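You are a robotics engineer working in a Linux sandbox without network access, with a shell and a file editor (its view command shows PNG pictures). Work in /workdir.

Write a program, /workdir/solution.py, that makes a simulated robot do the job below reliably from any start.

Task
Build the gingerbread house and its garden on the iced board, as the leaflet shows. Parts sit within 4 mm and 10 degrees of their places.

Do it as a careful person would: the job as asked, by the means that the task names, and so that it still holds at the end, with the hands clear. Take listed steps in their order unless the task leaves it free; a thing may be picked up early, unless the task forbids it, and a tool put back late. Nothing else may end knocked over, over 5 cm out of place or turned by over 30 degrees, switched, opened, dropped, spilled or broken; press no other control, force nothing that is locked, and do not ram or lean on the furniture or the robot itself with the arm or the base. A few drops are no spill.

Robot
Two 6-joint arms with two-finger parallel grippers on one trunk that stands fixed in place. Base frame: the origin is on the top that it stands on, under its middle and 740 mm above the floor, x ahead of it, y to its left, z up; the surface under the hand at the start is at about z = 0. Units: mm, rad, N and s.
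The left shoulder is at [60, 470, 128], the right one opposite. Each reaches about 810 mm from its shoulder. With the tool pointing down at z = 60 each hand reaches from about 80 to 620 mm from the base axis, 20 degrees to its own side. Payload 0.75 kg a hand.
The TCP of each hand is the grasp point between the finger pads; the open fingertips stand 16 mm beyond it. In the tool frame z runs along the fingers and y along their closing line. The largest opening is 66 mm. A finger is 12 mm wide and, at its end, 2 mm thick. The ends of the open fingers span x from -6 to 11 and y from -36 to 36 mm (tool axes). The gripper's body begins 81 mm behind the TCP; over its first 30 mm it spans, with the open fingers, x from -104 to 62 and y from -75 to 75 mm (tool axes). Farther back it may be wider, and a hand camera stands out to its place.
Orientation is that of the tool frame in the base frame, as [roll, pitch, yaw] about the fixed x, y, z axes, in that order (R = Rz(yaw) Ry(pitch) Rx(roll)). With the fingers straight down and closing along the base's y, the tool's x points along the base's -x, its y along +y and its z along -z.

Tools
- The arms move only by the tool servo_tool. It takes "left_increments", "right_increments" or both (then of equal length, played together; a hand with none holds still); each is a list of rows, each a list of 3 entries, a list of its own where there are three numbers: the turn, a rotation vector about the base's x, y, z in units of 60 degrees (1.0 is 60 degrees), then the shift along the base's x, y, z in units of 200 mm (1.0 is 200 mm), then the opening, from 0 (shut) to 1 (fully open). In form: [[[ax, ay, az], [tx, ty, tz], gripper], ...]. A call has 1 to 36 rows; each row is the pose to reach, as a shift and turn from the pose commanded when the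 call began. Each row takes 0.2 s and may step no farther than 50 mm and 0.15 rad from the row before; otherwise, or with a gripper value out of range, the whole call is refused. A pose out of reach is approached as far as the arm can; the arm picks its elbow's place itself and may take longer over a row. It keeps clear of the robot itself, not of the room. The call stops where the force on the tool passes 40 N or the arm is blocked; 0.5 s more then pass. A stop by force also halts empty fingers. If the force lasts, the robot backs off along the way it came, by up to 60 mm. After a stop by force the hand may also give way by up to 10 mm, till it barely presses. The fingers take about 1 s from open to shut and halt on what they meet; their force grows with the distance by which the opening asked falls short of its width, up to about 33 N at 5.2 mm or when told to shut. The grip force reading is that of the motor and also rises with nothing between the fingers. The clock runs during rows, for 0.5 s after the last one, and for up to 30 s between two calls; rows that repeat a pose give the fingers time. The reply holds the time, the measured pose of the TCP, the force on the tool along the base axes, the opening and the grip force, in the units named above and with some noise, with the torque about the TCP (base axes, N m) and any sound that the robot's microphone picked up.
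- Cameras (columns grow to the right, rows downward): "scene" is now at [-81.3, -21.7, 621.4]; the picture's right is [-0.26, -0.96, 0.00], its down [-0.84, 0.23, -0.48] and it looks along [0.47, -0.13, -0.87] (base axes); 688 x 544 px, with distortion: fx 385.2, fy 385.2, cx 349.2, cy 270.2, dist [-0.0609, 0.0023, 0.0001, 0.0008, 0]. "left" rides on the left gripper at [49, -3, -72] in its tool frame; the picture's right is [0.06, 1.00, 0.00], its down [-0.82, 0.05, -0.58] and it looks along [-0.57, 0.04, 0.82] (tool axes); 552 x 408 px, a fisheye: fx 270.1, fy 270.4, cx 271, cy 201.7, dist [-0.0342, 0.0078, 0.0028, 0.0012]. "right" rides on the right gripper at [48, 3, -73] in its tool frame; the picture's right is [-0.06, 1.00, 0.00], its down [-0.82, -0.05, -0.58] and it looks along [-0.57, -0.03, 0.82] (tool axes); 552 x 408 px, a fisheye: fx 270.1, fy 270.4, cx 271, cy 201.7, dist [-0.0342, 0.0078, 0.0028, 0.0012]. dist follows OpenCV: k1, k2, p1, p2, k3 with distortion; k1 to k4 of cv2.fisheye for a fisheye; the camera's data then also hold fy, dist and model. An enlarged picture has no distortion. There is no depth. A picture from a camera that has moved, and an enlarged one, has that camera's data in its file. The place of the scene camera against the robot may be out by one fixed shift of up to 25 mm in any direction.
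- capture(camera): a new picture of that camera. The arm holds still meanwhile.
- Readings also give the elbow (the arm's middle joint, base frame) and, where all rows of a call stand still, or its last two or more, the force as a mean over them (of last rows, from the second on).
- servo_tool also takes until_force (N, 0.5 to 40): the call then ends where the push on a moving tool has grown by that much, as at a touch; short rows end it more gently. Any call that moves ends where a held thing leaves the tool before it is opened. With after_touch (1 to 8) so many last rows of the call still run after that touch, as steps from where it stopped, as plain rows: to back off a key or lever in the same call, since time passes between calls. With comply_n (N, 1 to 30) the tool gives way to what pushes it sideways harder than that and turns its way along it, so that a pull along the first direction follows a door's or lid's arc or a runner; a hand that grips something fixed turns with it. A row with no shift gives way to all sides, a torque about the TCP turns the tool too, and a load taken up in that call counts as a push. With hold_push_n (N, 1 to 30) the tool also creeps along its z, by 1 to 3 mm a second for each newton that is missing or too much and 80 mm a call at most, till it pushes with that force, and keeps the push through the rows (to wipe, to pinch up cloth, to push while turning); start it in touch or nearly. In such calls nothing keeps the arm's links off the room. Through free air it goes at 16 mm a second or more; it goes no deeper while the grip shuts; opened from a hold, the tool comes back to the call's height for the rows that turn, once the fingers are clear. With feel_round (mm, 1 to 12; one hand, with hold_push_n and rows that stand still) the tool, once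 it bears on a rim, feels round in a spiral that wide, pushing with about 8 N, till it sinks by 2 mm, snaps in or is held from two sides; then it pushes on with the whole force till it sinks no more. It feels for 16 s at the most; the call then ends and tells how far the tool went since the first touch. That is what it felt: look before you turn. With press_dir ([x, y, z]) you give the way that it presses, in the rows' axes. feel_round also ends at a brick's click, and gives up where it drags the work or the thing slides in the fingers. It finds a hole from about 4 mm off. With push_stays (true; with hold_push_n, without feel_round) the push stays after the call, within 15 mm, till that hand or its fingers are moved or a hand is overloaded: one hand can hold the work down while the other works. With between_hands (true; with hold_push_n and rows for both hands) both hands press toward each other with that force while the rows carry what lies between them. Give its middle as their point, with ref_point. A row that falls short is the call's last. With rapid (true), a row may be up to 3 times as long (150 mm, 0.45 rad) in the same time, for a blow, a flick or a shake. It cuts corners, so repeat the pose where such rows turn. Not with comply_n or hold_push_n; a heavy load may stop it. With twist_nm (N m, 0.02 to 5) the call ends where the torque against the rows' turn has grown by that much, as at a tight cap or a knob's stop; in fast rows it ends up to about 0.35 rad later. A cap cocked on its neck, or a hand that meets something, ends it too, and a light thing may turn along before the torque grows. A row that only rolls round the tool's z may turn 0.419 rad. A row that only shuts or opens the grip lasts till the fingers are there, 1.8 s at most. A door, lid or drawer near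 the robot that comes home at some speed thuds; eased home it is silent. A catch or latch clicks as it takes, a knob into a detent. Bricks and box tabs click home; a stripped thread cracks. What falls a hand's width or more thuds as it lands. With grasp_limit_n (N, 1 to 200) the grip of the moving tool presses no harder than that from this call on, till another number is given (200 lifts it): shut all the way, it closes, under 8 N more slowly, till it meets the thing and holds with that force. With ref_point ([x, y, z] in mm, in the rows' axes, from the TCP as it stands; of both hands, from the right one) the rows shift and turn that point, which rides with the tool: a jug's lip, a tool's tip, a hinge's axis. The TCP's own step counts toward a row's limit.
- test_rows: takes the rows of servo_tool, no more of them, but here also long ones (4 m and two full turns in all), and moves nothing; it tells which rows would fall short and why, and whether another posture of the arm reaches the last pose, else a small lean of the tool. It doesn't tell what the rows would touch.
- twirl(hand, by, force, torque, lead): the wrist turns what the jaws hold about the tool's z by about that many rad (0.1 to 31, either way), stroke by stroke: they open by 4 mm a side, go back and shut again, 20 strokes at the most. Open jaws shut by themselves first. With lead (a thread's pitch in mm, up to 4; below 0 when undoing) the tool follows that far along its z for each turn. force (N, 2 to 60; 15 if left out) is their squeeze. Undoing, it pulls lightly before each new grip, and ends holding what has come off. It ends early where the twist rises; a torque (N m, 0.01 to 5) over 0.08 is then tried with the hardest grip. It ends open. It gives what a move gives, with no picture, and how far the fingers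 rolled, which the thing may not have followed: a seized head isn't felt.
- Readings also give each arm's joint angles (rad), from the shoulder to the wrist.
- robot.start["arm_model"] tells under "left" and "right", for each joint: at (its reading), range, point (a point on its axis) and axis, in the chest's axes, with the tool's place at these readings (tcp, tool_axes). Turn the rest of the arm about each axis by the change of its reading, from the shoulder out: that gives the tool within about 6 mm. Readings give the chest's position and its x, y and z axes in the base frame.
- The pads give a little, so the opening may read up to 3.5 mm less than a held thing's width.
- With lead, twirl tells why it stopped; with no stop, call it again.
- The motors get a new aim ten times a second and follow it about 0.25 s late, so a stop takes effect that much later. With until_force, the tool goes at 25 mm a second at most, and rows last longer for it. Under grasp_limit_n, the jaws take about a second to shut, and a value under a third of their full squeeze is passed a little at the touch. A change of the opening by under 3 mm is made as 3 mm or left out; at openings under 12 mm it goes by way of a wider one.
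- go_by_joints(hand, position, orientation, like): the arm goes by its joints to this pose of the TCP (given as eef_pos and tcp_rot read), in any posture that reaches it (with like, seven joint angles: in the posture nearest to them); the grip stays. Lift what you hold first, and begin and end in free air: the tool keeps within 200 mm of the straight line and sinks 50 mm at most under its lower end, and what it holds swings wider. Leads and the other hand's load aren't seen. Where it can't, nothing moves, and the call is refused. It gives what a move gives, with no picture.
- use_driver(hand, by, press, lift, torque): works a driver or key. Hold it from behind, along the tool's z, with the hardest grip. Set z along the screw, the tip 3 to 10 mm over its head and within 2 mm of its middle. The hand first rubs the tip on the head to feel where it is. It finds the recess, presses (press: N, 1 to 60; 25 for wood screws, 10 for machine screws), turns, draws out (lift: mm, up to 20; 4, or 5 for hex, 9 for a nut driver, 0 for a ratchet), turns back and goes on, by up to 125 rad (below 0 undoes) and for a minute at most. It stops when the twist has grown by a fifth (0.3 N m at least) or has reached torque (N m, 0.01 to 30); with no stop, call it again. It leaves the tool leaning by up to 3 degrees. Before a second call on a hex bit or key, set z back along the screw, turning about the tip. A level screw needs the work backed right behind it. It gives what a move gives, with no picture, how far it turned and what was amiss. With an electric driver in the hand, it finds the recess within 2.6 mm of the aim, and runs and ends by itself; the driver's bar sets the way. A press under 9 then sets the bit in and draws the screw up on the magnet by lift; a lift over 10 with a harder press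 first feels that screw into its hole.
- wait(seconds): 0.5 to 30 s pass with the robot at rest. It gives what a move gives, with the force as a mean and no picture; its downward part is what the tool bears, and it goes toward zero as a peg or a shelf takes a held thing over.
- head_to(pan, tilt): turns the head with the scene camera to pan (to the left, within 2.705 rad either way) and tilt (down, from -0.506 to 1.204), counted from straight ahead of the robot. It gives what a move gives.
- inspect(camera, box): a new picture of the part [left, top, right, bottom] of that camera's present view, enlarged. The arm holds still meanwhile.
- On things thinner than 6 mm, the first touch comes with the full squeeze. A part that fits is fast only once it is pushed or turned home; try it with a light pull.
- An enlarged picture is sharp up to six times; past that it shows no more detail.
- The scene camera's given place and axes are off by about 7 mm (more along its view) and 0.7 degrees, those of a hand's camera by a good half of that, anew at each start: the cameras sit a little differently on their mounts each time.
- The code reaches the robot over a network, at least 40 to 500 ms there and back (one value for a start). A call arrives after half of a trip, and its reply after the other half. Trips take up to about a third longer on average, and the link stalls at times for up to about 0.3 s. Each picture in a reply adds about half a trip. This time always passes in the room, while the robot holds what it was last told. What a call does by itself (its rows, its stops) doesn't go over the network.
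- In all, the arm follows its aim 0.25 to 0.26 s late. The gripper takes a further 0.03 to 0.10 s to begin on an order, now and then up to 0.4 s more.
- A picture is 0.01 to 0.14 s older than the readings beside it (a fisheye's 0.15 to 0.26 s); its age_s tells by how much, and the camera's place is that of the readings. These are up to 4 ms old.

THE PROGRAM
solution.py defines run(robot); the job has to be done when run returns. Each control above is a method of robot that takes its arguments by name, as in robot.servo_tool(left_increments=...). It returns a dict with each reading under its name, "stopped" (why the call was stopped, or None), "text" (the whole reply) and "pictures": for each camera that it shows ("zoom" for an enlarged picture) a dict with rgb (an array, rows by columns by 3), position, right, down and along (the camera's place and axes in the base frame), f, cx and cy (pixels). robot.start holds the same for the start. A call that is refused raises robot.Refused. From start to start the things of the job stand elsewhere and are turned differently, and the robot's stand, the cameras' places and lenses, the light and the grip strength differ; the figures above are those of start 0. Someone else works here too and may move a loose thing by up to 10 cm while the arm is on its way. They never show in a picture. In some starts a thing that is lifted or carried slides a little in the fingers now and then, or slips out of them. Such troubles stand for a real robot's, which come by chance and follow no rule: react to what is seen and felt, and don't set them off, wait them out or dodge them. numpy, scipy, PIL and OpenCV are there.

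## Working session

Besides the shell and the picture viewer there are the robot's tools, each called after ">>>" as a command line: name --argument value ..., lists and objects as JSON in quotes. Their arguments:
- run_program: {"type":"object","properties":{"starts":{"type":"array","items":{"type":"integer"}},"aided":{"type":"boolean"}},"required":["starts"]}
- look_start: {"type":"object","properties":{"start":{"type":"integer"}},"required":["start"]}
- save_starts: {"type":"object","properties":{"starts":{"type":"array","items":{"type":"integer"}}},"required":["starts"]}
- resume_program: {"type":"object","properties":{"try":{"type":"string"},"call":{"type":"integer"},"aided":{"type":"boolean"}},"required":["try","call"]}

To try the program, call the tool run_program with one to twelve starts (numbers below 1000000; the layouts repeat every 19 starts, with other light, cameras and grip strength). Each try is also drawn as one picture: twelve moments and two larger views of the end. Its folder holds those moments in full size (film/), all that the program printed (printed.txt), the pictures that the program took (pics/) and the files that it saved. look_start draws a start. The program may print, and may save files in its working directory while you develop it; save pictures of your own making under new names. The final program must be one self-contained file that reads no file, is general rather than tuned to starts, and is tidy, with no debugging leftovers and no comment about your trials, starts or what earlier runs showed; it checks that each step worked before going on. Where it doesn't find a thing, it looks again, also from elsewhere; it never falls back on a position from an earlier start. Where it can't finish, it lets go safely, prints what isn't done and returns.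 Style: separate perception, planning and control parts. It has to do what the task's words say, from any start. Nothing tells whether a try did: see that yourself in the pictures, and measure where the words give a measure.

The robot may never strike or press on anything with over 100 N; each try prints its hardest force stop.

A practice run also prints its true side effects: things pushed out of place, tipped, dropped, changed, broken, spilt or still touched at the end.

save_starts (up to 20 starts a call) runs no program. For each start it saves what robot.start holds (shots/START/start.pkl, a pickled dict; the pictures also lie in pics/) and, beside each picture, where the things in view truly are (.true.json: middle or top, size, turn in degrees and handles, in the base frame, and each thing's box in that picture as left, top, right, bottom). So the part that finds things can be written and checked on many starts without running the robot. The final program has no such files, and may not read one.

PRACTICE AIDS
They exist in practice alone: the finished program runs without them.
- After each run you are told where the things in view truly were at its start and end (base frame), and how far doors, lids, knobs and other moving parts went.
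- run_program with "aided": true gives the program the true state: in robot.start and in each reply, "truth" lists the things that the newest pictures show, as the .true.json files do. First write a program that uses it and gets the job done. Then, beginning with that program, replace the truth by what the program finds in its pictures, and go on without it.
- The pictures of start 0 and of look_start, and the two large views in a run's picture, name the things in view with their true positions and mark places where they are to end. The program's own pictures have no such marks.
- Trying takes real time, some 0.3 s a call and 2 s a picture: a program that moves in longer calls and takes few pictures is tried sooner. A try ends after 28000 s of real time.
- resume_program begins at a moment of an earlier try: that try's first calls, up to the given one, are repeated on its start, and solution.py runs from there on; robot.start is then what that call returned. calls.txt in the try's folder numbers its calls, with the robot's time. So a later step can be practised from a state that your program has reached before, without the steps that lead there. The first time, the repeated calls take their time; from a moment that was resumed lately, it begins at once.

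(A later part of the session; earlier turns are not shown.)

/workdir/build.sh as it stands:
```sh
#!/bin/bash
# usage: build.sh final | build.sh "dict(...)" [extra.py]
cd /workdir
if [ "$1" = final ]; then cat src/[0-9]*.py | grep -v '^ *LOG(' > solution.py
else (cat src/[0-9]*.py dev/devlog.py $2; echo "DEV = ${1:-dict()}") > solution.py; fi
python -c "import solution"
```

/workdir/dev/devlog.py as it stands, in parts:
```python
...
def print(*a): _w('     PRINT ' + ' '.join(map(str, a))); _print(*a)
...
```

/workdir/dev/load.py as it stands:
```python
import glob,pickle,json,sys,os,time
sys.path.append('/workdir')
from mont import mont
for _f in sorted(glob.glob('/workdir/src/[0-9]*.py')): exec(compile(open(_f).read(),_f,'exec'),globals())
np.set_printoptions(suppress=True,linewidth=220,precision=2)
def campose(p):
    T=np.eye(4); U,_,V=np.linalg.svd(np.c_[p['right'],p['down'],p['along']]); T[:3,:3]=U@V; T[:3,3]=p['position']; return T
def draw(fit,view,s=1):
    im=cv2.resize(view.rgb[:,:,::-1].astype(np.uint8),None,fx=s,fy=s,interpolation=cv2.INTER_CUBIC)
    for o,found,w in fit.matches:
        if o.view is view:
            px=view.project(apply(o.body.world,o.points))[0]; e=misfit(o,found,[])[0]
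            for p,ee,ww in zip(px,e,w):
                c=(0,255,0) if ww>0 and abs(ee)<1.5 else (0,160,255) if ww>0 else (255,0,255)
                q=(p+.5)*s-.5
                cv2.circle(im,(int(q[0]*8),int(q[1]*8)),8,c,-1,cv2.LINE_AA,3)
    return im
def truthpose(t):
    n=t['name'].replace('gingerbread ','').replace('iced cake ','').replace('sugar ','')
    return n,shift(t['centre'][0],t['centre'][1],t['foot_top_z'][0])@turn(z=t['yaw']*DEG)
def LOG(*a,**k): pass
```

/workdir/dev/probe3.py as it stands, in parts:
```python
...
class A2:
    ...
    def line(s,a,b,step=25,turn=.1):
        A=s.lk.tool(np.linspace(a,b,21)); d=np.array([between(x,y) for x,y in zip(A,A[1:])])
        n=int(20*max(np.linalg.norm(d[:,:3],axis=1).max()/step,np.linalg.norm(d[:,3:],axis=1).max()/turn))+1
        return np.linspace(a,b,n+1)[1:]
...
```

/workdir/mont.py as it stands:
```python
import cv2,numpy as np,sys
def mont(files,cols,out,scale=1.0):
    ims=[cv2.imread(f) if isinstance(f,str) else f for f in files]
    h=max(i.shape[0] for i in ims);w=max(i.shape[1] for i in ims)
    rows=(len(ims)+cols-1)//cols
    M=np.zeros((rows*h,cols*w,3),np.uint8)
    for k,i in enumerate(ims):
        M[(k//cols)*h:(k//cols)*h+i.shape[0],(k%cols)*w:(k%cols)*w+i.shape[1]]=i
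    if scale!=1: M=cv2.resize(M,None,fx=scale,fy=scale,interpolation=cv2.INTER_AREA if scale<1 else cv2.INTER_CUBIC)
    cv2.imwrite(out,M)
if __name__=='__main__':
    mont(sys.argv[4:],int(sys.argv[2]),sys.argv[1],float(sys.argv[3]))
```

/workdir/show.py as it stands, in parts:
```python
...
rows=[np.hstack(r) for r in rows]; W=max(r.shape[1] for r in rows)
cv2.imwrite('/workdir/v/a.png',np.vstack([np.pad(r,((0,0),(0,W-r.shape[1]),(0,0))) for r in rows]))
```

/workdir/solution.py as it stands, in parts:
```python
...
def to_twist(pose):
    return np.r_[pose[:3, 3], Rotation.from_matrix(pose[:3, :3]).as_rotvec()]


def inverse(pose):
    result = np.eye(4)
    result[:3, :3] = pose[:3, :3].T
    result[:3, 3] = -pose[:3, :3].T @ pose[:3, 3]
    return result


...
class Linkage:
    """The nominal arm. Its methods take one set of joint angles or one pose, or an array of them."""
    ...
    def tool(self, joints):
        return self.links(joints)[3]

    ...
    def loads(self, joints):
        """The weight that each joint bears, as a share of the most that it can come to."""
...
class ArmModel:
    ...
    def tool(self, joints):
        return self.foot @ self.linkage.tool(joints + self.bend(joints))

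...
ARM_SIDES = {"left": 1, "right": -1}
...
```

```bash
cd /workdir && cat > dev/mv.py <<'E'
import pickle,sys,glob,numpy as np
np.set_printoptions(suppress=True, linewidth=220, precision=1,sign=' ')
def load(f):
    out=[]
    with open(f,'rb') as h:
        while True:
            try: out.append(pickle.load(h))
            except EOFError: return out
if __name__=='__main__':
    for m in load('/workdir/runs/%s/moves.pkl'%sys.argv[1]):
        n,side,q0,c0,t,ways,c,q,touch=m
        if int(sys.argv[2])<=n<=int(sys.argv[3]):
            f=lambda a:' '.join('%6.1f'%(v*1000) for v in a)
            g=lambda a:' '.join('%5.1f'%(v*1000) for v in a)
            print('c%3d %s want %s | dcmd %s | err %s | lag %s %s'%(n,side[0],f(np.clip(t-q0,-.099,.099)),f(np.clip(c-c0,-.099,.099)),g(q-t),g(q-c),'T' if touch else ''))
E
python dev/mv.py 013_start4 62 115
```

```text
c 64 l want  -99.0   99.0  -99.0  -99.0  -99.0   99.0 | dcmd  -99.0   99.0  -99.0  -99.0  -99.0   99.0 | err   0.5  -0.8  -0.0  -3.2  -0.3   7.9 | lag   2.9   3.3  -0.9   2.3   4.7   5.3 
c 66 l want    5.4   35.6   58.2  -20.9  -72.4   46.9 | dcmd    5.9   64.7   69.0  -24.2  -77.3   47.6 | err  -1.0   1.2  -6.2  11.9   2.5 -17.4 | lag  -3.2   4.6  -7.1  14.6   7.0 -13.5 
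c 67 l want    1.0   -1.2    6.2  -11.9   -2.5   17.4 | dcmd    1.0   -8.3    5.9  -11.4   -2.3   15.9 | err   1.4   1.8  -0.6  -4.2  -0.7   0.2 | lag  -1.8  42.5  -6.4   7.9   5.7  -5.5 
c 69 l want   -0.4  -24.8  -34.9   20.7   51.1  -37.3 | dcmd    0.0  -25.2  -36.9   21.3   51.5  -36.7 | err   1.0  -1.1   4.1   0.8  -1.1  -1.6 | lag  -1.5  40.7  14.5   2.1  -2.4  -0.9 
c 70 l want  -99.0   99.0  -99.0   99.0   99.0  -99.0 | dcmd  -99.0   99.0  -99.0   99.0   99.0  -99.0 | err  -0.3   5.2  -9.7   4.6  11.4  -3.9 | lag   2.2  13.1   3.5   3.8  10.8  -2.6 
c 73 l want    9.8   -5.3   75.0  -27.3  -59.2   38.6 | dcmd   14.9  -46.5   84.0  -30.5  -58.6   40.1 | err   1.4   0.3   7.3   1.9  -6.3   3.5 | lag  -1.6  54.7   1.7   8.8   4.0  -0.6 
c 76 l want   -4.2   -4.0   -4.0    4.4    4.9   -9.6 | dcmd   -2.1   -1.9   -2.0    2.3    2.4   -4.8 | err   2.0   1.6  -0.0  -4.4  -4.8   7.6 | lag   4.4  56.2   6.2  -1.2   1.4   6.4 
c 77 l want   -2.0   -1.6    0.0    4.4    4.8   -7.6 | dcmd    0.0    0.0    0.0    0.0    0.0    0.0 | err  -1.2  -4.9  -1.2   3.3   4.6  -1.6 | lag   2.8  50.6   5.0   2.9   8.5   3.0 
c 78 l want    1.2    4.9    1.2   -3.3   -4.6    1.6 | dcmd    5.7   12.7    5.1   -4.5   -4.0    5.4 | err   0.4  -1.1   4.5  -5.3  -1.7   4.3 | lag  -1.3  10.6   5.6   3.4   3.7   3.6 
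c 79 l want   -0.3    2.1   32.5   -0.3  -33.7   11.0 | dcmd    0.0    1.4   24.0    0.0  -25.1    8.2 | err   0.9   0.7  -9.4  -1.5   5.1  -6.0 | lag  -0.7  12.0  -5.8   1.5   9.8  -4.3 T
c 80 l want   -1.0   -1.7  -27.7    7.1   30.2   -9.3 | dcmd   -1.8   -9.9  -30.3    7.3   31.2  -10.9 | err  -2.2  -0.9  12.6   6.7 -10.0  -6.5 | lag   1.1  52.2  20.0   7.4  -5.3  -2.7 
c 81 l want   99.0  -99.0   99.0   99.0   99.0  -99.0 | dcmd   99.0  -99.0   99.0   99.0   99.0  -99.0 | err  -2.9   1.7   2.9   2.0  -6.4   0.1 | lag  -5.6  23.4   2.7   0.7  -8.5   1.0 
c 83 l want  -99.0   99.0  -99.0  -99.0  -99.0   99.0 | dcmd  -99.0   99.0  -99.0  -99.0  -99.0   99.0 | err   0.3   1.9  -0.9   3.5   4.4  -5.9 | lag   2.5  10.3  11.5   8.4   9.9  -7.8 
c 86 l want    2.9   -6.6   81.9  -16.3  -71.9   32.3 | dcmd    8.5  -49.5   94.0  -15.6  -71.0   31.2 | err   1.1   1.9  -6.8   0.8   5.9   2.7 | lag  -2.0  55.1  -7.4   8.6  14.9  -3.9 
c 89 l want   -2.4   -0.2   -1.6   -0.2   -4.4    2.5 | dcmd   -3.3    0.0   -5.2    0.0   -4.2    2.6 | err  -0.0  -2.2   1.6  -1.5  -8.2   4.5 | lag   2.6  52.7  12.3   6.9   5.6   0.1 
c 90 l want    0.0    2.2   -1.6    1.5    8.2   -4.5 | dcmd    0.0   10.7   -1.5    2.6    9.2   -4.7 | err  -1.2  -1.9   1.3   3.4  -4.8  -0.6 | lag   1.5   8.3  13.2   4.8  -3.9   0.6 
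c 91 l want    1.2    1.9   -1.3   -3.4    4.8    0.6 | dcmd    0.0    0.0    0.0    0.0    0.0    0.0 | err  -1.8   5.0 -10.6   1.3  12.5  -3.6 | lag  -3.9  13.7   2.1   9.7   9.0  -2.3 
c 92 l want    1.9   -4.0   47.6   -7.0  -47.7   19.0 | dcmd    1.2  -12.2   49.5   -6.8  -47.9   19.0 | err   0.5  -6.6  11.6  -4.5  -6.9   2.2 | lag  -2.7  48.4   4.4   4.3   2.9   0.1 T
c 94 l want   -0.2    4.5  -99.0   16.4   99.0  -48.4 | dcmd    0.0   49.8  -98.3   12.1   85.6  -36.8 | err   0.7  -6.5  13.1  -7.6  -8.7   8.5 | lag  -2.0   3.9  22.4  -4.3  -6.6   9.3 
c 97 l want   99.0  -99.0   99.0   99.0   99.0  -99.0 | dcmd   99.0  -99.0   99.0   99.0   99.0  -99.0 | err  -3.4  -3.7  -0.1   0.1   1.7  -3.6 | lag  -6.4  18.3  -1.3  -1.9  -1.7  -1.4 
c100 l want  -99.0   99.0   42.3  -77.4  -99.0   99.0 | dcmd  -99.0   99.0   42.2  -83.4  -99.0   99.0 | err  -2.1  -1.6  -3.0   1.7   3.9  -2.0 | lag  -0.0   0.6  -4.2   5.8   8.9  -4.5 
c102 l want   17.2   53.4   36.3  -41.7  -62.5   36.9 | dcmd   18.1   53.1   48.7  -41.7  -69.0   36.8 | err   1.7   0.5   2.2  -0.9  -2.4  -0.4 | lag  -2.9   1.6  -1.5   4.8   5.6  -4.6 
c104 l want   -0.8  -31.9  -31.1    6.9   62.2  -12.8 | dcmd    0.0  -38.3  -33.8    6.5   63.4  -11.8 | err   0.4   2.7   0.9  -0.9   0.2   5.3 | lag   0.1  37.8  13.6  -1.9  -1.3   5.5 
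c105 l want  -99.0   99.0  -99.0   99.0   99.0  -99.0 | dcmd  -99.0   99.0  -99.0   99.0   99.0  -99.0 | err   2.0  -6.8  12.1  -4.8  -6.2   3.5 | lag   4.0   0.3  25.1  -7.8  -8.5   5.5 
c108 l want   -1.6   72.5   99.0    0.6  -99.0  -33.0 | dcmd   -0.8   69.1   99.0   -1.5  -99.0  -31.4 | err  -1.1   2.1   1.8   2.3  -0.3  -3.9 | lag   2.0   5.9   3.4  -3.4   2.9  -0.1 
c111 l want   15.2   35.9  -99.0  -38.7   96.4   17.5 | dcmd   16.2   35.7  -99.0  -40.0   98.2   18.2 | err  -1.0   0.1  -0.3   1.9   0.9  -1.6 | lag  -4.1   6.3  18.8   4.6  -4.6  -4.8 
c112 l want    1.0    2.3   34.8   -1.5  -37.6   -2.4 | dcmd    0.9    1.4   38.1   -0.9  -39.1   -7.6 | err   1.3   4.7  -3.2  -3.9   3.2   2.5 | lag  -2.7  11.8  -1.1   0.1   6.5   2.9 T
c114 l want   -0.1   -3.2  -94.0   -0.9   96.8    9.9 | dcmd    0.0  -11.7  -95.6   -6.1   97.1   10.7 | err   0.7  -2.4  -6.9  -0.9   6.0   3.3 | lag  -1.3  49.8  10.7   3.2   1.6  -1.0 
```

```bash
cd /workdir && cat dev/probe3.py dev/hyst.py dev/probe4.py | head -120; grep -n "servo_tool" runs/013_start4/calls.txt | sed -n 30,50p
```

```text
import pickle,time
LOG=[]
class A2:
    def __init__(s,robot,h):
        s.r=robot; s.h=h; s.lk=Linkage([60,470*ARM_SIDES[h],128]); s.fr=Friction(s.lk); s.g=1.; s.take(robot.start); s.anchor()
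    def take(s,r):
        T=shift(*r[s.h+'_eef_pos']); T[:3,:3]=Rotation.from_euler('xyz',r[s.h+'_tcp_rot']).as_matrix(); s.q=s.lk.joints(T); s.last=r
    def anchor(s):
        s.aim=s.q-s.fr.lag(s.q,np.zeros(6)); T=s.lk.tool(s.aim)
        s.take(s.r.go_by_joints(hand=s.h,position=T[:3,3].tolist(),orientation=Rotation.from_matrix(T[:3,:3]).as_euler('xyz').tolist()))
    def rows(s,Q):
        T0=s.lk.tool(s.aim)
        return [[(Rotation.from_matrix(T[:3,:3]@T0[:3,:3].T).as_rotvec()/(60*DEG)).tolist(),((T[:3,3]-T0[:3,3])/200).tolist(),s.g] for T in s.lk.tool(np.array(Q))]
    def line(s,a,b,step=25,turn=.1):
        A=s.lk.tool(np.linspace(a,b,21)); d=np.array([between(x,y) for x,y in zip(A,A[1:])])
        n=int(20*max(np.linalg.norm(d[:,:3],axis=1).max()/step,np.linalg.norm(d[:,3:],axis=1).max()/turn))+1
        return np.linspace(a,b,n+1)[1:]
    def follow(s,path,tag,hold=0):
        q0=s.q; a0=s.aim; s.fr.forget(np.abs(path[-1]-s.q)[:5].max()+.3*abs(path[-1]-s.q)[5])
        held=s.q.copy(); cmd=s.aim.copy(); ways=np.zeros(6); C=[]
        for q in path:
            mv=np.abs(q-held)>.0009; w=np.where(mv,np.sign(q-held),ways)
            if not C: 
                pre=np.where(mv,cmd+.8*(held-s.fr.lag(held,w)-cmd),cmd)
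                if np.abs(pre-cmd).max()>.006 and len(path)>1: C.append(pre)
            ways=w; held=np.where(mv,q,held); cmd=np.where(ways!=0,held-s.fr.lag(q,ways),cmd); C.append(cmd)
        C=np.concatenate([s.line(a,b,48,.145) for a,b in zip([s.aim]+C,C)]+[[cmd]]*hold)
        for i in range(0,len(C),30):
            rows=s.rows(C[i:i+30]); s.aim=C[i:i+30][-1]; r=s.r.servo_tool(**{s.h+'_increments':rows}); s.take(r)
            if 'out of reach' in r['text'] or r['stopped']: print('short',s.h,tag); s.anchor(); return False
        s.fr.learn(ways,s.q-held)
        LOG.append(('move',s.h,tag,q0,a0,path[-1],ways,s.aim,s.q,r[s.h+'_contact_force'])); return True
    def go(s,T,tag='go',step=35,hold=0): return s.follow(s.line(s.q,s.lk.joints(T),step),tag,hold)
    def test(s,q,tag,n=10):
        Q=np.linspace(s.aim,q,n+1)[1:]
        try: t=s.r.test_rows(**{s.h+'_increments':s.rows(Q)})['text']
        except s.r.Refused as e: t='refused '+str(e)
        LOG.append(('test',s.h,tag,s.aim,Q,t,s.other.aim,s.other.q)); return t
def run(robot):
    L,R=A2(robot,'left'),A2(robot,'right'); L.other,R.other=R,L
    try: main(robot,L,R)
    finally: pickle.dump(LOG,open('log.pkl','wb'))
def main(robot,L,R):
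    LOG.append(('start',robot.start))
    for a,sg in((L,1),(R,-1)):
        T=a.lk.tool(a.q)
        if T[2,3]<230: a.go(shift(*(T[:3,3]+[-15,sg*40,240-T[2,3]]))@TOOL_DOWN)
        a.go(shift(290,sg*480,270)@TOOL_DOWN)
    robot.head_to(pan=0,tilt=1.05)
    LOG.append(('wide',robot.capture(camera='scene')))
    LOG.append(('left',robot.capture(camera='left')))
    for j in range(3):
        for i in range(4):
            LOG.append(('tile',robot.inspect(camera='scene',box=[i*172,40+j*125,i*172+172,40+j*125+136])))
from load import *
LK={'left':Linkage([60,470,128]),'right':Linkage([60,-470,128])}
D,H=pickle.load(open('armdata.pkl','rb'))
ims=[]
for f in ('007_start14','007_start4'):
  for h in LK:
    S=[d for d in H if d['f']==f and d['h']==h and len(d['hist'])>2]; lk=LK[h]
    e=np.array([d['hist'][-1][0]-d['hist'][-1][1] for d in S])*1000; dq=np.array([d['hist'][-1][0]-d['hist'][-2][0] for d in S]); L=np.array([lk.loads(d['hist'][-1][0]) for d in S])
    print(f,h,len(S))
    for j in range(6):
        out=''
        for s in (1,-1):
            m=s*dq[:,j]>.02; A=np.c_[np.ones(m.sum()),L[m,j]]
            w=np.ones(m.sum())
            for _ in range(5):
                x=np.linalg.lstsq(A*w[:,None],e[m,j]*w,rcond=None)[0]; r=e[m,j]-A@x; w=1/np.sqrt(1+(r/2)**2)
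            out+=f' dir{s:+d} n={m.sum()} a={x[0]:6.1f} b={x[1]:6.1f} rms={r.std():.1f} med={np.median(abs(r)):.1f} |'
        print('  J',j+1,out,'load',L[:,j].min().round(2),L[:,j].max().round(2))
        im=np.full((300,300,3),255,np.uint8)
        xs=L[:,j] if j not in(0,5) else np.clip(dq[:,j],-1,1)
        for x,y,d in zip(xs,e[:,j],dq[:,j]): cv2.circle(im,(int(150+x*140),int(230-y*4)),2,(0,0,255) if d>.02 else (255,0,0) if d<-.02 else (0,160,0),-1)
        cv2.line(im,(0,230),(300,230),(0,0,0),1); cv2.rectangle(im,(0,0),(299,299),(0,0,0),1); ims.append(im)
mont(ims,6,'../v/a.png',1)
def main(robot,L,R):
    for a,sg in((L,1),(R,-1)):
        T=a.lk.tool(a.q)
        if T[2,3]<230: a.go(shift(*(T[:3,3]+[-15,sg*40,240-T[2,3]]))@TOOL_DOWN)
        a.go(shift(290,sg*480,270)@TOOL_DOWN)
    robot.head_to(pan=0,tilt=1.05)
    for a,sg in((L,1),(R,-1)):
        a.go(shift(200,sg*130,200)@TOOL_DOWN)
        q=a.lk.joints(shift(90,sg*130,200)@TOOL_DOWN)
        print(a.h,q.round(2),a.test(q,'t',8)[:420])
        for x in (130,100):
            q=a.lk.joints(shift(x,sg*130,200)@TOOL_DOWN)
            rows=a.rows(a.line(a.aim,q,15)); r=robot.servo_tool(**{a.h+'_increments':rows}); a.take(r); a.aim=q
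            print(x,a.q.round(2),r[a.h+'_eef_pos'],r['stopped'],r['text'][:200].split('time_s')[0])
            if r['stopped'] or 'reach' in r['text']: break
        robot.capture(camera='scene')
        try:
            r=robot.go_by_joints(hand=a.h,position=[100,sg*130,200],orientation=[np.pi,0,np.pi]); print('gbj',r[a.h+'_joint angles'],r[a.h+'_eef_pos']); a.take(r)
        except robot.Refused as e: print('refused',str(e)[:300])
        a.anchor(); a.go(shift(290,sg*480,270)@TOOL_DOWN)
76:76 137.8 s servo_tool
77:77 139.1 s servo_tool
78:78 140.5 s servo_tool
79:79 142.1 s servo_tool
80:80 143.3 s servo_tool
81:81 150.4 s servo_tool
83:83 157.2 s servo_tool
86:86 160.8 s servo_tool
89:89 163.4 s servo_tool
90:90 164.6 s servo_tool
91:91 165.5 s servo_tool
92:92 167.3 s servo_tool
93:93 168.4 s servo_tool
94:94 170.2 s servo_tool
97:97 177.2 s servo_tool
100:100 183.3 s servo_tool
102:102 186.2 s servo_tool
103:103 187.5 s servo_tool
104:104 189.1 s servo_tool
105:105 194.2 s servo_tool
108:108 198.7 s servo_tool
```

```bash
cd /workdir && ./build.sh final && cat > dev/mv2.py <<'E'
import sys; sys.path[:0]=['/workdir','/workdir/dev']
from solution import *
from mv import load
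import glob
ims=[]
for f in sys.argv[1:]:
  M=load(f'/workdir/runs/{f}/moves.pkl')
  for side in ('left','right'):
    lk=Linkage((60,470*ARM_SIDES[side],128)); S=[m for m in M if m[1]==side and not m[-1]]
    if len(S)<15: continue
    lag=np.array([m[7]-m[6] for m in S])*1000; ways=np.array([m[5] for m in S]); L=np.array([lk.loads(m[7]) for m in S]); d=np.array([m[7]-m[2] for m in S])
    for j in range(6):
        im=np.full((260,250,3),255,np.uint8); sc=4 if j==1 else 6; y0=245 if j==1 else 150
        for k in range(-20,70,10): cv2.line(im,(0,y0-k*sc),(250,y0-k*sc),(220,220,220) if k else (0,0,0),1)
        for x,y,w,dd in zip(L[:,j] if j not in (0,5) else np.linspace(-.9,.9,len(S)),lag[:,j],ways[:,j],d[:,j]):
            cv2.circle(im,(int(125+x*110) if j not in(1,2) else int(20+x*220),int(y0-y*sc)),3,(0,0,255) if w>0 else (255,0,0) if w<0 else (0,160,0),-1 if abs(dd)>.015 else 1)
        cv2.rectangle(im,(0,0),(249,259),(0,0,0),1); cv2.putText(im,f'{f[4:]} {side[0]} J{j+1}',(3,14),0,.45,(0,0,0)); ims.append(im)
cv2.imwrite('/workdir/v/a.png',np.vstack([np.hstack(ims[i:i+6]) for i in range(0,len(ims),6)]))
E
python dev/mv2.py 013_start4 013_start0 013_start7
```

```text
(no output)
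```

View /workdir/v/a.png

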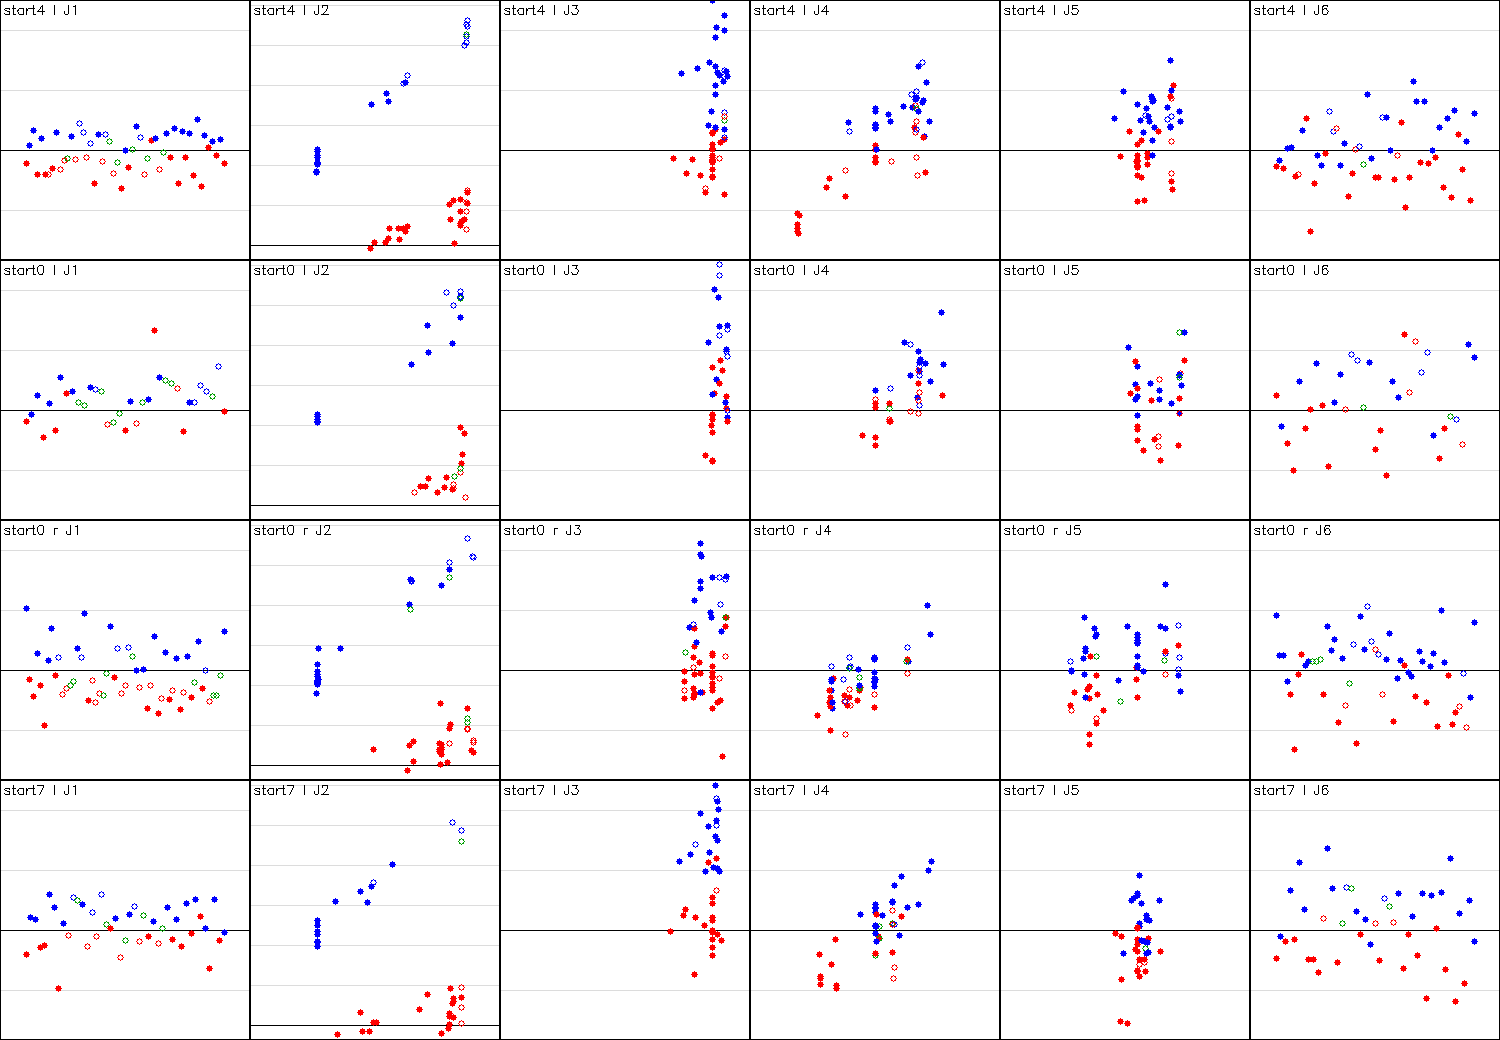

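```bash
cd /workdir/dev && cat load.py armdata.py; python hyst.py 2>&1 | cut -c1-150; ls ../runs | head -40; ls ../runs/008* ../runs/009_start0
```

```text
import glob,pickle,json,sys,os,time
sys.path.append('/workdir')
from mont import mont
for _f in sorted(glob.glob('/workdir/src/[0-9]*.py')): exec(compile(open(_f).read(),_f,'exec'),globals())
np.set_printoptions(suppress=True,linewidth=220,precision=2)
def campose(p):
    T=np.eye(4); U,_,V=np.linalg.svd(np.c_[p['right'],p['down'],p['along']]); T[:3,:3]=U@V; T[:3,3]=p['position']; return T
def draw(fit,view,s=1):
    im=cv2.resize(view.rgb[:,:,::-1].astype(np.uint8),None,fx=s,fy=s,interpolation=cv2.INTER_CUBIC)
    for o,found,w in fit.matches:
        if o.view is view:
            px=view.project(apply(o.body.world,o.points))[0]; e=misfit(o,found,[])[0]
            for p,ee,ww in zip(px,e,w):
                c=(0,255,0) if ww>0 and abs(ee)<1.5 else (0,160,255) if ww>0 else (255,0,255)
                q=(p+.5)*s-.5
                cv2.circle(im,(int(q[0]*8),int(q[1]*8)),8,c,-1,cv2.LINE_AA,3)
    return im
def truthpose(t):
    n=t['name'].replace('gingerbread ','').replace('iced cake ','').replace('sugar ','')
    return n,shift(t['centre'][0],t['centre'][1],t['foot_top_z'][0])@turn(z=t['yaw']*DEG)
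def LOG(*a,**k): pass
from survey import *
LK={'left':Linkage([60,470,128]),'right':Linkage([60,-470,128])}
SG={'left':np.array([-1,1,1,-1,1,-1]),'right':np.ones(6)}
R=pickle.load(open('surveyfit.pkl','rb')); D=[]; H=[]
for f in R:
    L=pickle.load(open(f'../runs/{f}/log.pkl','rb')); i=0; last=L[0][2]; hist={'left':[],'right':[]}
    for n,k,r,q in L:
        if 'left_eef_pos' in r:
            last=r
            for h in LK:
                if h in q:
                    qr=LK[h].joints(rpose(r,h)); hist[h].append((qr,q[h]))
                    if n=='servo_tool' and h+'_increments' in k and 'out of reach' not in r['text']: H.append(dict(f=f,h=h,hist=hist[h][-6:],force=r[h+'_contact_force']))
        if n=='inspect':
            T,ok=R[f][i]; i+=1; h=k['camera']
            if ok and h!='scene':
                p=r['pictures']['zoom']
                D.append(dict(f=f,h=h,cam=T,given=campose(p),tool=rpose(last,h),q=LK[h].joints(rpose(last,h)),qr=np.delete(last[h+'_joint angles'],2)*SG[h],hist=list(hist[h]),width=last[h+'_grip_width']))
    del L
pickle.dump((D,H),open('armdata.pkl','wb'))
for d in D[:12]: print((d['q']-d['qr'])*1000,to_twist(inverse(d['tool'])@d['given'])*[1,1,1,57.3,57.3,57.3])
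007_start14 left 105
  J 1  dir+1 n=16 a=  -2.6 b=   0.0 rms=1.3 med=0.9 | dir-1 n=18 a=   1.9 b=   0.0 rms=1.5 med=1.0 | load 0.0 0.0
  J 2  dir+1 n=20 a=  -7.6 b=  13.8 rms=3.8 med=3.7 | dir-1 n=26 a=  11.3 b=  46.8 rms=2.6 med=1.3 | load 0.18 0.88
  J 3  dir+1 n=51 a= -17.0 b=  19.5 rms=4.1 med=3.1 | dir-1 n=42 a=  89.6 b= -82.6 rms=7.2 med=4.7 | load 0.73 0.94
  J 4  dir+1 n=19 a=  -1.0 b=   4.8 rms=2.0 med=1.2 | dir-1 n=16 a=   2.0 b=   4.5 rms=3.3 med=1.7 | load -0.27 0.41
  J 5  dir+1 n=48 a=  -8.0 b=  11.1 rms=4.5 med=3.8 | dir-1 n=47 a=   2.7 b=  10.2 rms=3.6 med=2.8 | load -0.03 0.48
  J 6  dir+1 n=31 a=  -3.9 b= -33.3 rms=3.0 med=2.0 | dir-1 n=29 a=   2.7 b= -24.5 rms=3.2 med=2.2 | load -0.06 0.05
007_start14 right 120
  J 1  dir+1 n=18 a=  -2.4 b=   0.0 rms=1.9 med=1.7 | dir-1 n=24 a=   2.0 b=   0.0 rms=1.7 med=1.3 | load 0.0 0.0
  J 2  dir+1 n=37 a=  -7.0 b=  16.4 rms=2.0 med=1.4 | dir-1 n=33 a=  14.6 b=  38.6 rms=1.9 med=1.2 | load 0.1 0.71
  J 3  dir+1 n=54 a=  -8.4 b=   8.4 rms=2.5 med=1.5 | dir-1 n=54 a=  38.9 b= -27.2 rms=2.9 med=1.9 | load 0.77 0.9
  J 4  dir+1 n=28 a=  -2.9 b=  -0.9 rms=3.1 med=2.1 | dir-1 n=24 a=   2.4 b=  -1.1 rms=3.0 med=1.9 | load -0.32 0.31
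  J 5  dir+1 n=51 a=  -5.0 b=   3.7 rms=2.9 med=1.8 | dir-1 n=57 a=   4.6 b=   4.3 rms=2.6 med=1.8 | load -0.11 0.49
  J 6  dir+1 n=36 a=  -2.8 b=  58.6 rms=3.9 med=1.8 | dir-1 n=28 a=   3.5 b=  97.3 rms=3.7 med=2.3 | load -0.07 0.04
007_start4 left 102
  J 1  dir+1 n=17 a=  -3.1 b=   0.0 rms=1.5 med=0.8 | dir-1 n=16 a=   2.4 b=   0.0 rms=1.4 med=1.1 | load 0.0 0.0
  J 2  dir+1 n=23 a=  -5.1 b=  13.1 rms=3.0 med=2.5 | dir-1 n=26 a=   9.3 b=  48.3 rms=2.4 med=1.5 | load 0.07 0.84
  J 3  dir+1 n=47 a= -16.7 b=  18.2 rms=3.5 med=1.8 | dir-1 n=43 a= -16.5 b=  34.4 rms=5.1 med=2.4 | load 0.77 0.92
  J 4  dir+1 n=26 a=  -1.6 b=   2.7 rms=2.2 med=1.0 | dir-1 n=22 a=   3.3 b=   6.8 rms=3.0 med=1.3 | load -0.47 0.53
  J 5  dir+1 n=45 a=  -4.7 b=   8.1 rms=3.8 med=2.6 | dir-1 n=45 a=   2.4 b=  10.9 rms=3.4 med=2.4 | load -0.06 0.5
  J 6  dir+1 n=30 a=  -2.2 b= -36.1 rms=3.1 med=1.8 | dir-1 n=32 a=   2.7 b= -21.6 rms=3.0 med=2.0 | load -0.06 0.06
007_start4 right 126
  J 1  dir+1 n=18 a=  -2.8 b=   0.0 rms=1.4 med=0.7 | dir-1 n=19 a=   2.9 b=   0.0 rms=2.1 med=1.0 | load 0.0 0.0
  J 2  dir+1 n=27 a=  -6.8 b=  16.6 rms=2.1 med=1.4 | dir-1 n=27 a=  10.0 b=  46.6 rms=2.1 med=1.2 | load 0.04 0.86
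  J 3  dir+1 n=53 a= -31.0 b=  33.6 rms=3.0 med=2.2 | dir-1 n=54 a=   2.2 b=  14.3 rms=4.0 med=2.6 | load 0.77 0.91
  J 4  dir+1 n=23 a=  -2.7 b=   6.0 rms=3.2 med=1.9 | dir-1 n=25 a=   1.8 b=   4.9 rms=3.4 med=1.8 | load -0.3 0.32
  J 5  dir+1 n=55 a=  -4.7 b=   9.3 rms=3.2 med=1.9 | dir-1 n=59 a=   4.0 b=   4.6 rms=3.8 med=2.2 | load -0.09 0.54
  J 6  dir+1 n=37 a=  -4.1 b=  17.0 rms=4.0 med=2.0 | dir-1 n=35 a=   3.8 b= -63.3 rms=3.0 med=1.2 | load -0.03 0.07
002_start2
003_start2
004_start2
005_start2
006_start2
007_start14
007_start4
008_start14
009_start0
009_start1
009_start2
009_start3
009_start4
009_start5
009_start6
009_start7
009_start8
009_start9
010_start10
010_start11
010_start12
010_start13
010_start14
010_start15
010_start16
010_start17
010_start18
011_start2
012_start4
013_start0
013_start4
013_start7
../runs/008_start14:
calls.txt
film
film.png
log.pkl
pics
printed.txt
solution.py

../runs/009_start0:
calls.txt
film
film.png
log.pkl
pics
printed.txt
solution.py
```

```bash
cd /workdir && cat > dev/mv3.py <<'E'
import sys; sys.path[:0]=['/workdir','/workdir/dev']
from solution import *
from mv import load
np.set_printoptions(suppress=True, linewidth=220, precision=1,sign=' ')
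f=sys.argv[1]
for m in load(f'/workdir/runs/{f}/moves.pkl'):
    n,side,q0,c0,t,ways,c,q,touch=m
    if int(sys.argv[2])<=n<=int(sys.argv[3]):
        lk=Linkage((60,470*ARM_SIDES[side],128)); A,B,C=lk.tool(t),lk.tool(q),lk.tool(c)
        g=lambda a:' '.join('%5.1f'%v for v in a)
        print('c%3d'%n,side[0],'q',np.round(q,2).tolist(),'err xyz',g((B-A)[:3,3]),'rot mrad',g(1000*to_twist(B@inverse(A))[3:]),'| lag',g((B-C)[:3,3]),g(1000*to_twist(B@inverse(C))[3:]),'T'*touch)
E
python dev/mv3.py 013_start4 62 115
```

```text
c 64 l q [-0.31, 0.25, 1.63, -0.49, 1.01, 1.22] err xyz   0.1  -0.3   0.6 rot mrad  -2.0  -3.7  -5.3 | lag   0.0   1.5  -1.6   4.2   3.3  -4.5 
c 66 l q [-0.31, 0.29, 1.68, -0.49, 0.94, 1.25] err xyz   1.2   0.7   0.6 rot mrad   6.7   1.9   8.6 | lag   0.0   0.1  -1.1  10.7   5.9  -0.1 
c 67 l q [-0.31, 0.29, 1.69, -0.51, 0.93, 1.27] err xyz   0.5  -0.1  -0.4 rot mrad  -3.3   1.7   3.2 | lag  -0.2  -0.0 -18.7  17.4  39.9  -2.6 
c 69 l q [-0.3, 0.26, 1.67, -0.49, 0.98, 1.24] err xyz  -0.6   0.9  -0.9 rot mrad   1.2   2.4   2.6 | lag  -3.2   0.7 -24.2  18.0  50.3  -0.3 
c 70 l q [-0.82, 0.82, 0.68, -0.32, 1.25, 0.75] err xyz  -0.1   0.7  -0.8 rot mrad   7.8   2.6  -0.2 | lag  -0.1   2.8 -10.7  22.4  16.5   1.3 
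c 73 l q [-0.81, 0.81, 0.76, -0.35, 1.19, 0.8] err xyz   1.0   0.9  -2.6 rot mrad   2.6  -1.9   0.5 | lag  -0.2   0.8 -36.2  49.7  35.2  -2.2 
c 76 l q [-0.82, 0.81, 0.76, -0.35, 1.19, 0.79] err xyz   1.1  -0.3  -0.4 rot mrad  -4.9  -2.4  -3.0 | lag   1.6   2.0 -38.1  46.0  41.2  -1.6 
c 77 l q [-0.82, 0.8, 0.76, -0.34, 1.2, 0.78] err xyz  -0.7   0.3   3.0 rot mrad   0.9  -2.8  -1.2 | lag   0.5   2.6 -34.8  48.7  39.6  -2.5 
c 78 l q [-0.82, 0.81, 0.76, -0.35, 1.19, 0.79] err xyz  -0.7  -0.1  -0.6 rot mrad  -2.2   3.0  -2.8 | lag  -1.5   1.1  -9.3  16.8   9.2  -5.7 
c 79 l q [-0.82, 0.81, 0.78, -0.35, 1.16, 0.8] err xyz   0.7  -0.5   2.8 rot mrad  -4.0   1.4   4.4 | lag  -1.0   0.4  -6.3  12.1  11.7  -0.4 T
c 80 l q [-0.82, 0.81, 0.77, -0.34, 1.18, 0.78] err xyz  -0.3   0.4  -3.9 rot mrad   6.1  -0.2   6.8 | lag   0.3   2.8 -40.7  54.0  41.8   5.4 
c 81 l q [0.04, -0.41, 1.84, 0.0, 1.71, 0.04] err xyz   1.1  -0.2  -1.2 rot mrad   2.0  -1.8  -2.7 | lag   4.7  -0.9  -6.2  -0.1  17.7  -6.6 
c 83 l q [-0.82, 0.81, 0.68, -0.33, 1.26, 0.76] err xyz   0.1   1.0  -1.4 rot mrad   6.0   3.8   4.3 | lag  -0.0   4.3 -12.1  28.4  18.8   6.8 
c 86 l q [-0.81, 0.81, 0.76, -0.35, 1.2, 0.79] err xyz   0.6   0.4   0.9 rot mrad   1.1  -1.5  -3.3 | lag  -1.0   0.8 -33.7  50.6  38.2  -3.5 
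c 89 l q [-0.82, 0.81, 0.76, -0.35, 1.18, 0.8] err xyz   0.8  -0.9   1.5 rot mrad  -6.9  -6.9  -1.2 | lag   0.5   3.4 -39.1  55.9  42.9   0.9 
c 90 l q [-0.82, 0.81, 0.76, -0.34, 1.19, 0.79] err xyz   0.4  -0.5   0.8 rot mrad  -1.4  -5.7   0.9 | lag   0.4   2.3 -10.3  16.4   8.4   2.3 
c 91 l q [-0.82, 0.81, 0.74, -0.35, 1.2, 0.79] err xyz  -1.3  -0.4  -0.2 rot mrad   5.3   5.0  -2.9 | lag  -2.3   1.0 -10.7  24.2  10.6  -4.8 
c 92 l q [-0.81, 0.8, 0.8, -0.36, 1.15, 0.81] err xyz  -0.7   0.3   0.6 rot mrad  -4.1   1.1   1.1 | lag  -1.9   0.4 -32.8  43.3  34.9  -3.9 T
c 94 l q [-0.81, 0.8, 0.69, -0.35, 1.25, 0.78] err xyz  -0.8  -0.2   0.3 rot mrad  -6.3   0.4  -4.3 | lag  -2.9   0.2 -10.1  11.8  12.4  -8.2 
c 97 l q [0.04, -0.42, 1.84, 0.0, 1.72, 0.04] err xyz  -0.8  -0.8   0.9 rot mrad   0.2  -2.2   0.2 | lag   3.3  -1.7  -3.8  -2.6  15.2  -5.3 
c100 l q [-0.66, 0.12, 1.88, -0.08, 0.98, 0.7] err xyz  -0.2  -0.6   1.4 rot mrad   0.5  -1.2  -1.1 | lag   0.2   1.0   0.7   6.8   1.7   1.3 
c102 l q [-0.64, 0.18, 1.92, -0.12, 0.91, 0.73] err xyz   0.1   0.6  -0.7 rot mrad  -0.4   0.7   2.8 | lag  -0.9   0.1  -0.4   6.2   3.0  -1.3 
c104 l q [-0.64, 0.15, 1.89, -0.12, 0.97, 0.73] err xyz  -0.4   0.3  -1.3 rot mrad   1.9   2.7  -4.5 | lag  -4.5   3.1 -19.2  29.0  40.2  -4.3 
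c105 l q [-1.01, 0.71, 0.67, 0.18, 1.65, -1.01] err xyz  -0.3   0.8  -0.1 rot mrad  -2.3   3.4  -3.5 | lag  -0.3   1.8  -8.2  11.8  15.3  -4.5 
c108 l q [-1.01, 0.78, 0.87, 0.18, 1.37, -1.04] err xyz  -0.4   0.2  -1.7 rot mrad   3.4   0.0   2.4 | lag  -0.4   1.7  -4.7   8.4   9.2   2.9 
c111 l q [-0.99, 0.82, 0.77, 0.15, 1.46, -1.03] err xyz  -0.2  -0.0   0.1 rot mrad   1.3  -1.2   0.7 | lag  -2.8   1.6  -9.4  18.8   7.4  -0.0 
c112 l q [-0.99, 0.83, 0.8, 0.14, 1.43, -1.03] err xyz  -0.2   0.2  -1.9 rot mrad   2.2   5.8  -0.5 | lag  -2.2   0.5  -6.6  14.9   9.3  -4.7 T
c114 l q [-0.99, 0.82, 0.71, 0.14, 1.52, -1.02] err xyz   0.3   0.0   3.4 rot mrad  -2.8  -1.1  -1.7 | lag  -1.5   2.0 -32.2  53.4  31.5   0.1 
```

```bash
cd /workdir && cat > dev/mv4.py <<'E'
import sys; sys.path[:0]=['/workdir','/workdir/dev']
from solution import *
from mv import load
f=sys.argv[1]; last={}
calls={int(l.split()[0]):l.split()[3] for l in open(f'/workdir/runs/{f}/calls.txt') if l[0].isdigit()}
for m in load(f'/workdir/runs/{f}/moves.pkl'):
    n,side,q0,c0,t,ways,c,q,touch=m
    if side in last and int(sys.argv[2])<=n<=int(sys.argv[3]):
        n0,qp=last[side]; g=lambda a:' '.join('%5.1f'%v for v in a)
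        print(n,side[0],g((q0-qp)*1000),''.join(calls[k][0] for k in range(n0+1,n)))
    last[side]=n,q
E
python dev/mv4.py 013_start4 20 125; python - <<'E'
import pickle,numpy as np
L=pickle.load(open('/workdir/runs/007_start4/log.pkl','rb'))
k=0
for n,a,r,q in L[10:60]:
    if 'left_tcp_rot' in r: print(n,list(a)[:1],r['left_eef_pos'],r['left_tcp_rot'],r['right_eef_pos'],r['right_tcp_rot'],r['right_joint angles']); k+=1
    if k>11: break
E
```

```text
24 l   0.0   0.0   0.0   0.0   0.0   0.0 shccciiiiiiiiiiiiiii
32 l   0.6   1.5  -2.0  -2.0  -0.3   2.4 sisisii
34 l   0.0   0.0   0.0   0.0   0.0   0.0 i
36 l   0.0   0.0   0.0   0.0   0.0   0.0 i
38 l   0.0   0.0   0.0   0.0   0.0   0.0 i
40 l   0.0   0.0   0.0   0.0   0.0   0.0 i
42 l   0.0   0.0   0.0   0.0   0.0   0.0 i
43 r   0.0   0.0   0.0   0.0   0.0   0.0 hccciiiiiiiiiiiiiiissisisiisisisisisis
51 r   1.0   4.7  -7.2   3.9   1.4  -3.6 sisisii
53 r   0.0   0.0   0.0   0.0   0.0   0.0 i
55 r   0.0   0.0   0.0   0.0   0.0   0.0 i
57 r   0.0   0.0   0.0   0.0   0.0   0.0 i
59 r   0.0   0.0   0.0   0.0   0.0   0.0 i
61 r   0.0   0.0   0.0   0.0   0.0   0.0 i
64 l   0.0   0.0   0.0   0.0   0.0   0.0 ssisisiisisisisisisii
66 l   0.0   0.0   0.0   0.0   0.0   0.0 i
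67 l   0.0   0.0   0.0   0.0   0.0   0.0 
69 l  -0.3  -3.6   6.9  -3.2  -4.7   9.0 s
70 l   0.0   0.0   0.0   0.0   0.0   0.0 
73 l   0.0   0.0   0.0   0.0   0.0   0.0 ii
76 l   0.0   0.0   0.0   0.0   0.0   0.0 ii
77 l   0.0   0.0   0.0   0.0   0.0   0.0 
78 l   0.0   0.0   0.0   0.0   0.0   0.0 
79 l   0.0   0.0   0.0   0.0   0.0   0.0 
80 l   0.0   0.0   0.0   0.0   0.0   0.0 
81 l   0.0   0.0   0.0   0.0   0.0   0.0 
83 l   0.0   0.0   0.0   0.0   0.0   0.0 i
86 l   0.0   0.0   0.0   0.0   0.0   0.0 ii
89 l   0.0   0.0   0.0   0.0   0.0   0.0 ii
90 l   0.0   0.0   0.0   0.0   0.0   0.0 
91 l   0.0   0.0   0.0   0.0   0.0   0.0 
92 l   0.0   0.0   0.0   0.0   0.0   0.0 
94 l   0.2  -0.9   1.1  -1.8  -1.3   2.9 s
97 l   0.0   0.0   0.0   0.0   0.0   0.0 ii
100 l   0.0   0.0   0.0   0.0   0.0   0.0 ii
102 l   0.0   0.0   0.0   0.0   0.0   0.0 i
104 l   3.4   0.5   1.0  -7.7  -1.1   9.9 s
105 l   0.0   0.0   0.0   0.0   0.0   0.0 
108 l   0.0   0.0   0.0   0.0   0.0   0.0 ii
111 l   0.0   0.0   0.0   0.0   0.0   0.0 ii
112 l   0.0   0.0   0.0   0.0   0.0   0.0 
114 l   0.8  -0.2  10.7  -1.2  -9.1  -3.1 s
117 l   0.0   0.0   0.0   0.0   0.0   0.0 ii
120 l   0.0   0.0   0.0   0.0   0.0   0.0 ii
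122 l   0.0   0.0   0.0   0.0   0.0   0.0 i
124 l  -0.0   0.6   4.1  -3.4  -7.4   1.5 s
125 l   0.0   0.0   0.0   0.0   0.0   0.0 
servo_tool ['left_increments'] [301.6, 102.0, 245.0] [3.129, -0.007, -3.141] [301.6, -449.0, 244.2] [-3.138, -0.024, 3.141] [0.086, -0.368, 0.0, 1.89, 0.0, 1.644, 0.086]
servo_tool ['left_increments'] [275.8, -29.6, 162.3] [-3.102, -0.025, -1.81] [301.3, -449.2, 244.2] [-3.138, -0.024, 3.141] [0.086, -0.37, 0.0, 1.892, 0.0, 1.644, 0.086]
servo_tool ['left_increments'] [276.1, -29.8, 92.4] [-3.11, -0.014, -1.81] [301.3, -449.2, 244.2] [-3.138, -0.022, 3.141] [0.086, -0.37, 0.0, 1.892, 0.0, 1.644, 0.086]
servo_tool ['left_increments'] [275.7, -29.7, 159.0] [-3.103, -0.023, -1.808] [301.2, -449.3, 244.3] [-3.138, -0.022, 3.141] [0.086, -0.37, 0.0, 1.892, -0.002, 1.644, 0.086]
servo_tool ['left_increments'] [310.5, -0.6, 147.0] [2.944, 0.231, 2.023] [301.1, -449.4, 244.4] [-3.138, -0.022, 3.141] [0.086, -0.372, 0.0, 1.892, -0.002, 1.644, 0.086]
servo_tool ['left_increments'] [318.7, 29.7, 149.0] [2.763, -0.293, 0.456] [300.8, -449.5, 244.4] [-3.138, -0.021, -3.141] [0.086, -0.372, 0.0, 1.892, -0.002, 1.642, 0.086]
servo_tool ['left_increments'] [318.9, 31.1, 113.3] [2.724, -0.293, 0.466] [300.8, -449.6, 244.5] [-3.138, -0.021, -3.141] [0.086, -0.372, 0.0, 1.892, -0.002, 1.642, 0.086]
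servo_tool ['left_increments'] [318.4, 32.0, 144.7] [2.772, -0.297, 0.45] [300.7, -449.6, 244.6] [-3.138, -0.021, -3.141] [0.086, -0.372, 0.0, 1.892, -0.002, 1.642, 0.086]
servo_tool ['left_increments'] [303.6, -1.0, 162.7] [3.023, -0.099, 0.78] [300.7, -449.6, 244.6] [-3.138, -0.019, -3.141] [0.086, -0.374, 0.0, 1.892, -0.002, 1.642, 0.086]
servo_tool ['left_increments'] [304.0, -1.9, 118.0] [3.016, -0.094, 0.784] [300.7, -449.6, 244.7] [-3.138, -0.019, -3.141] [0.086, -0.374, 0.0, 1.892, -0.002, 1.642, 0.086]
servo_tool ['left_increments'] [303.4, -0.2, 157.6] [3.03, -0.101, 0.784] [300.6, -449.7, 244.7] [-3.138, -0.019, -3.141] [0.086, -0.374, 0.0, 1.892, -0.002, 1.642, 0.086]
servo_tool ['left_increments'] [359.3, 39.8, 162.3] [-3.135, -0.011, 0.082] [300.6, -449.7, 244.8] [-3.138, -0.019, -3.141] [0.086, -0.374, 0.0, 1.892, -0.002, 1.642, 0.086]
```

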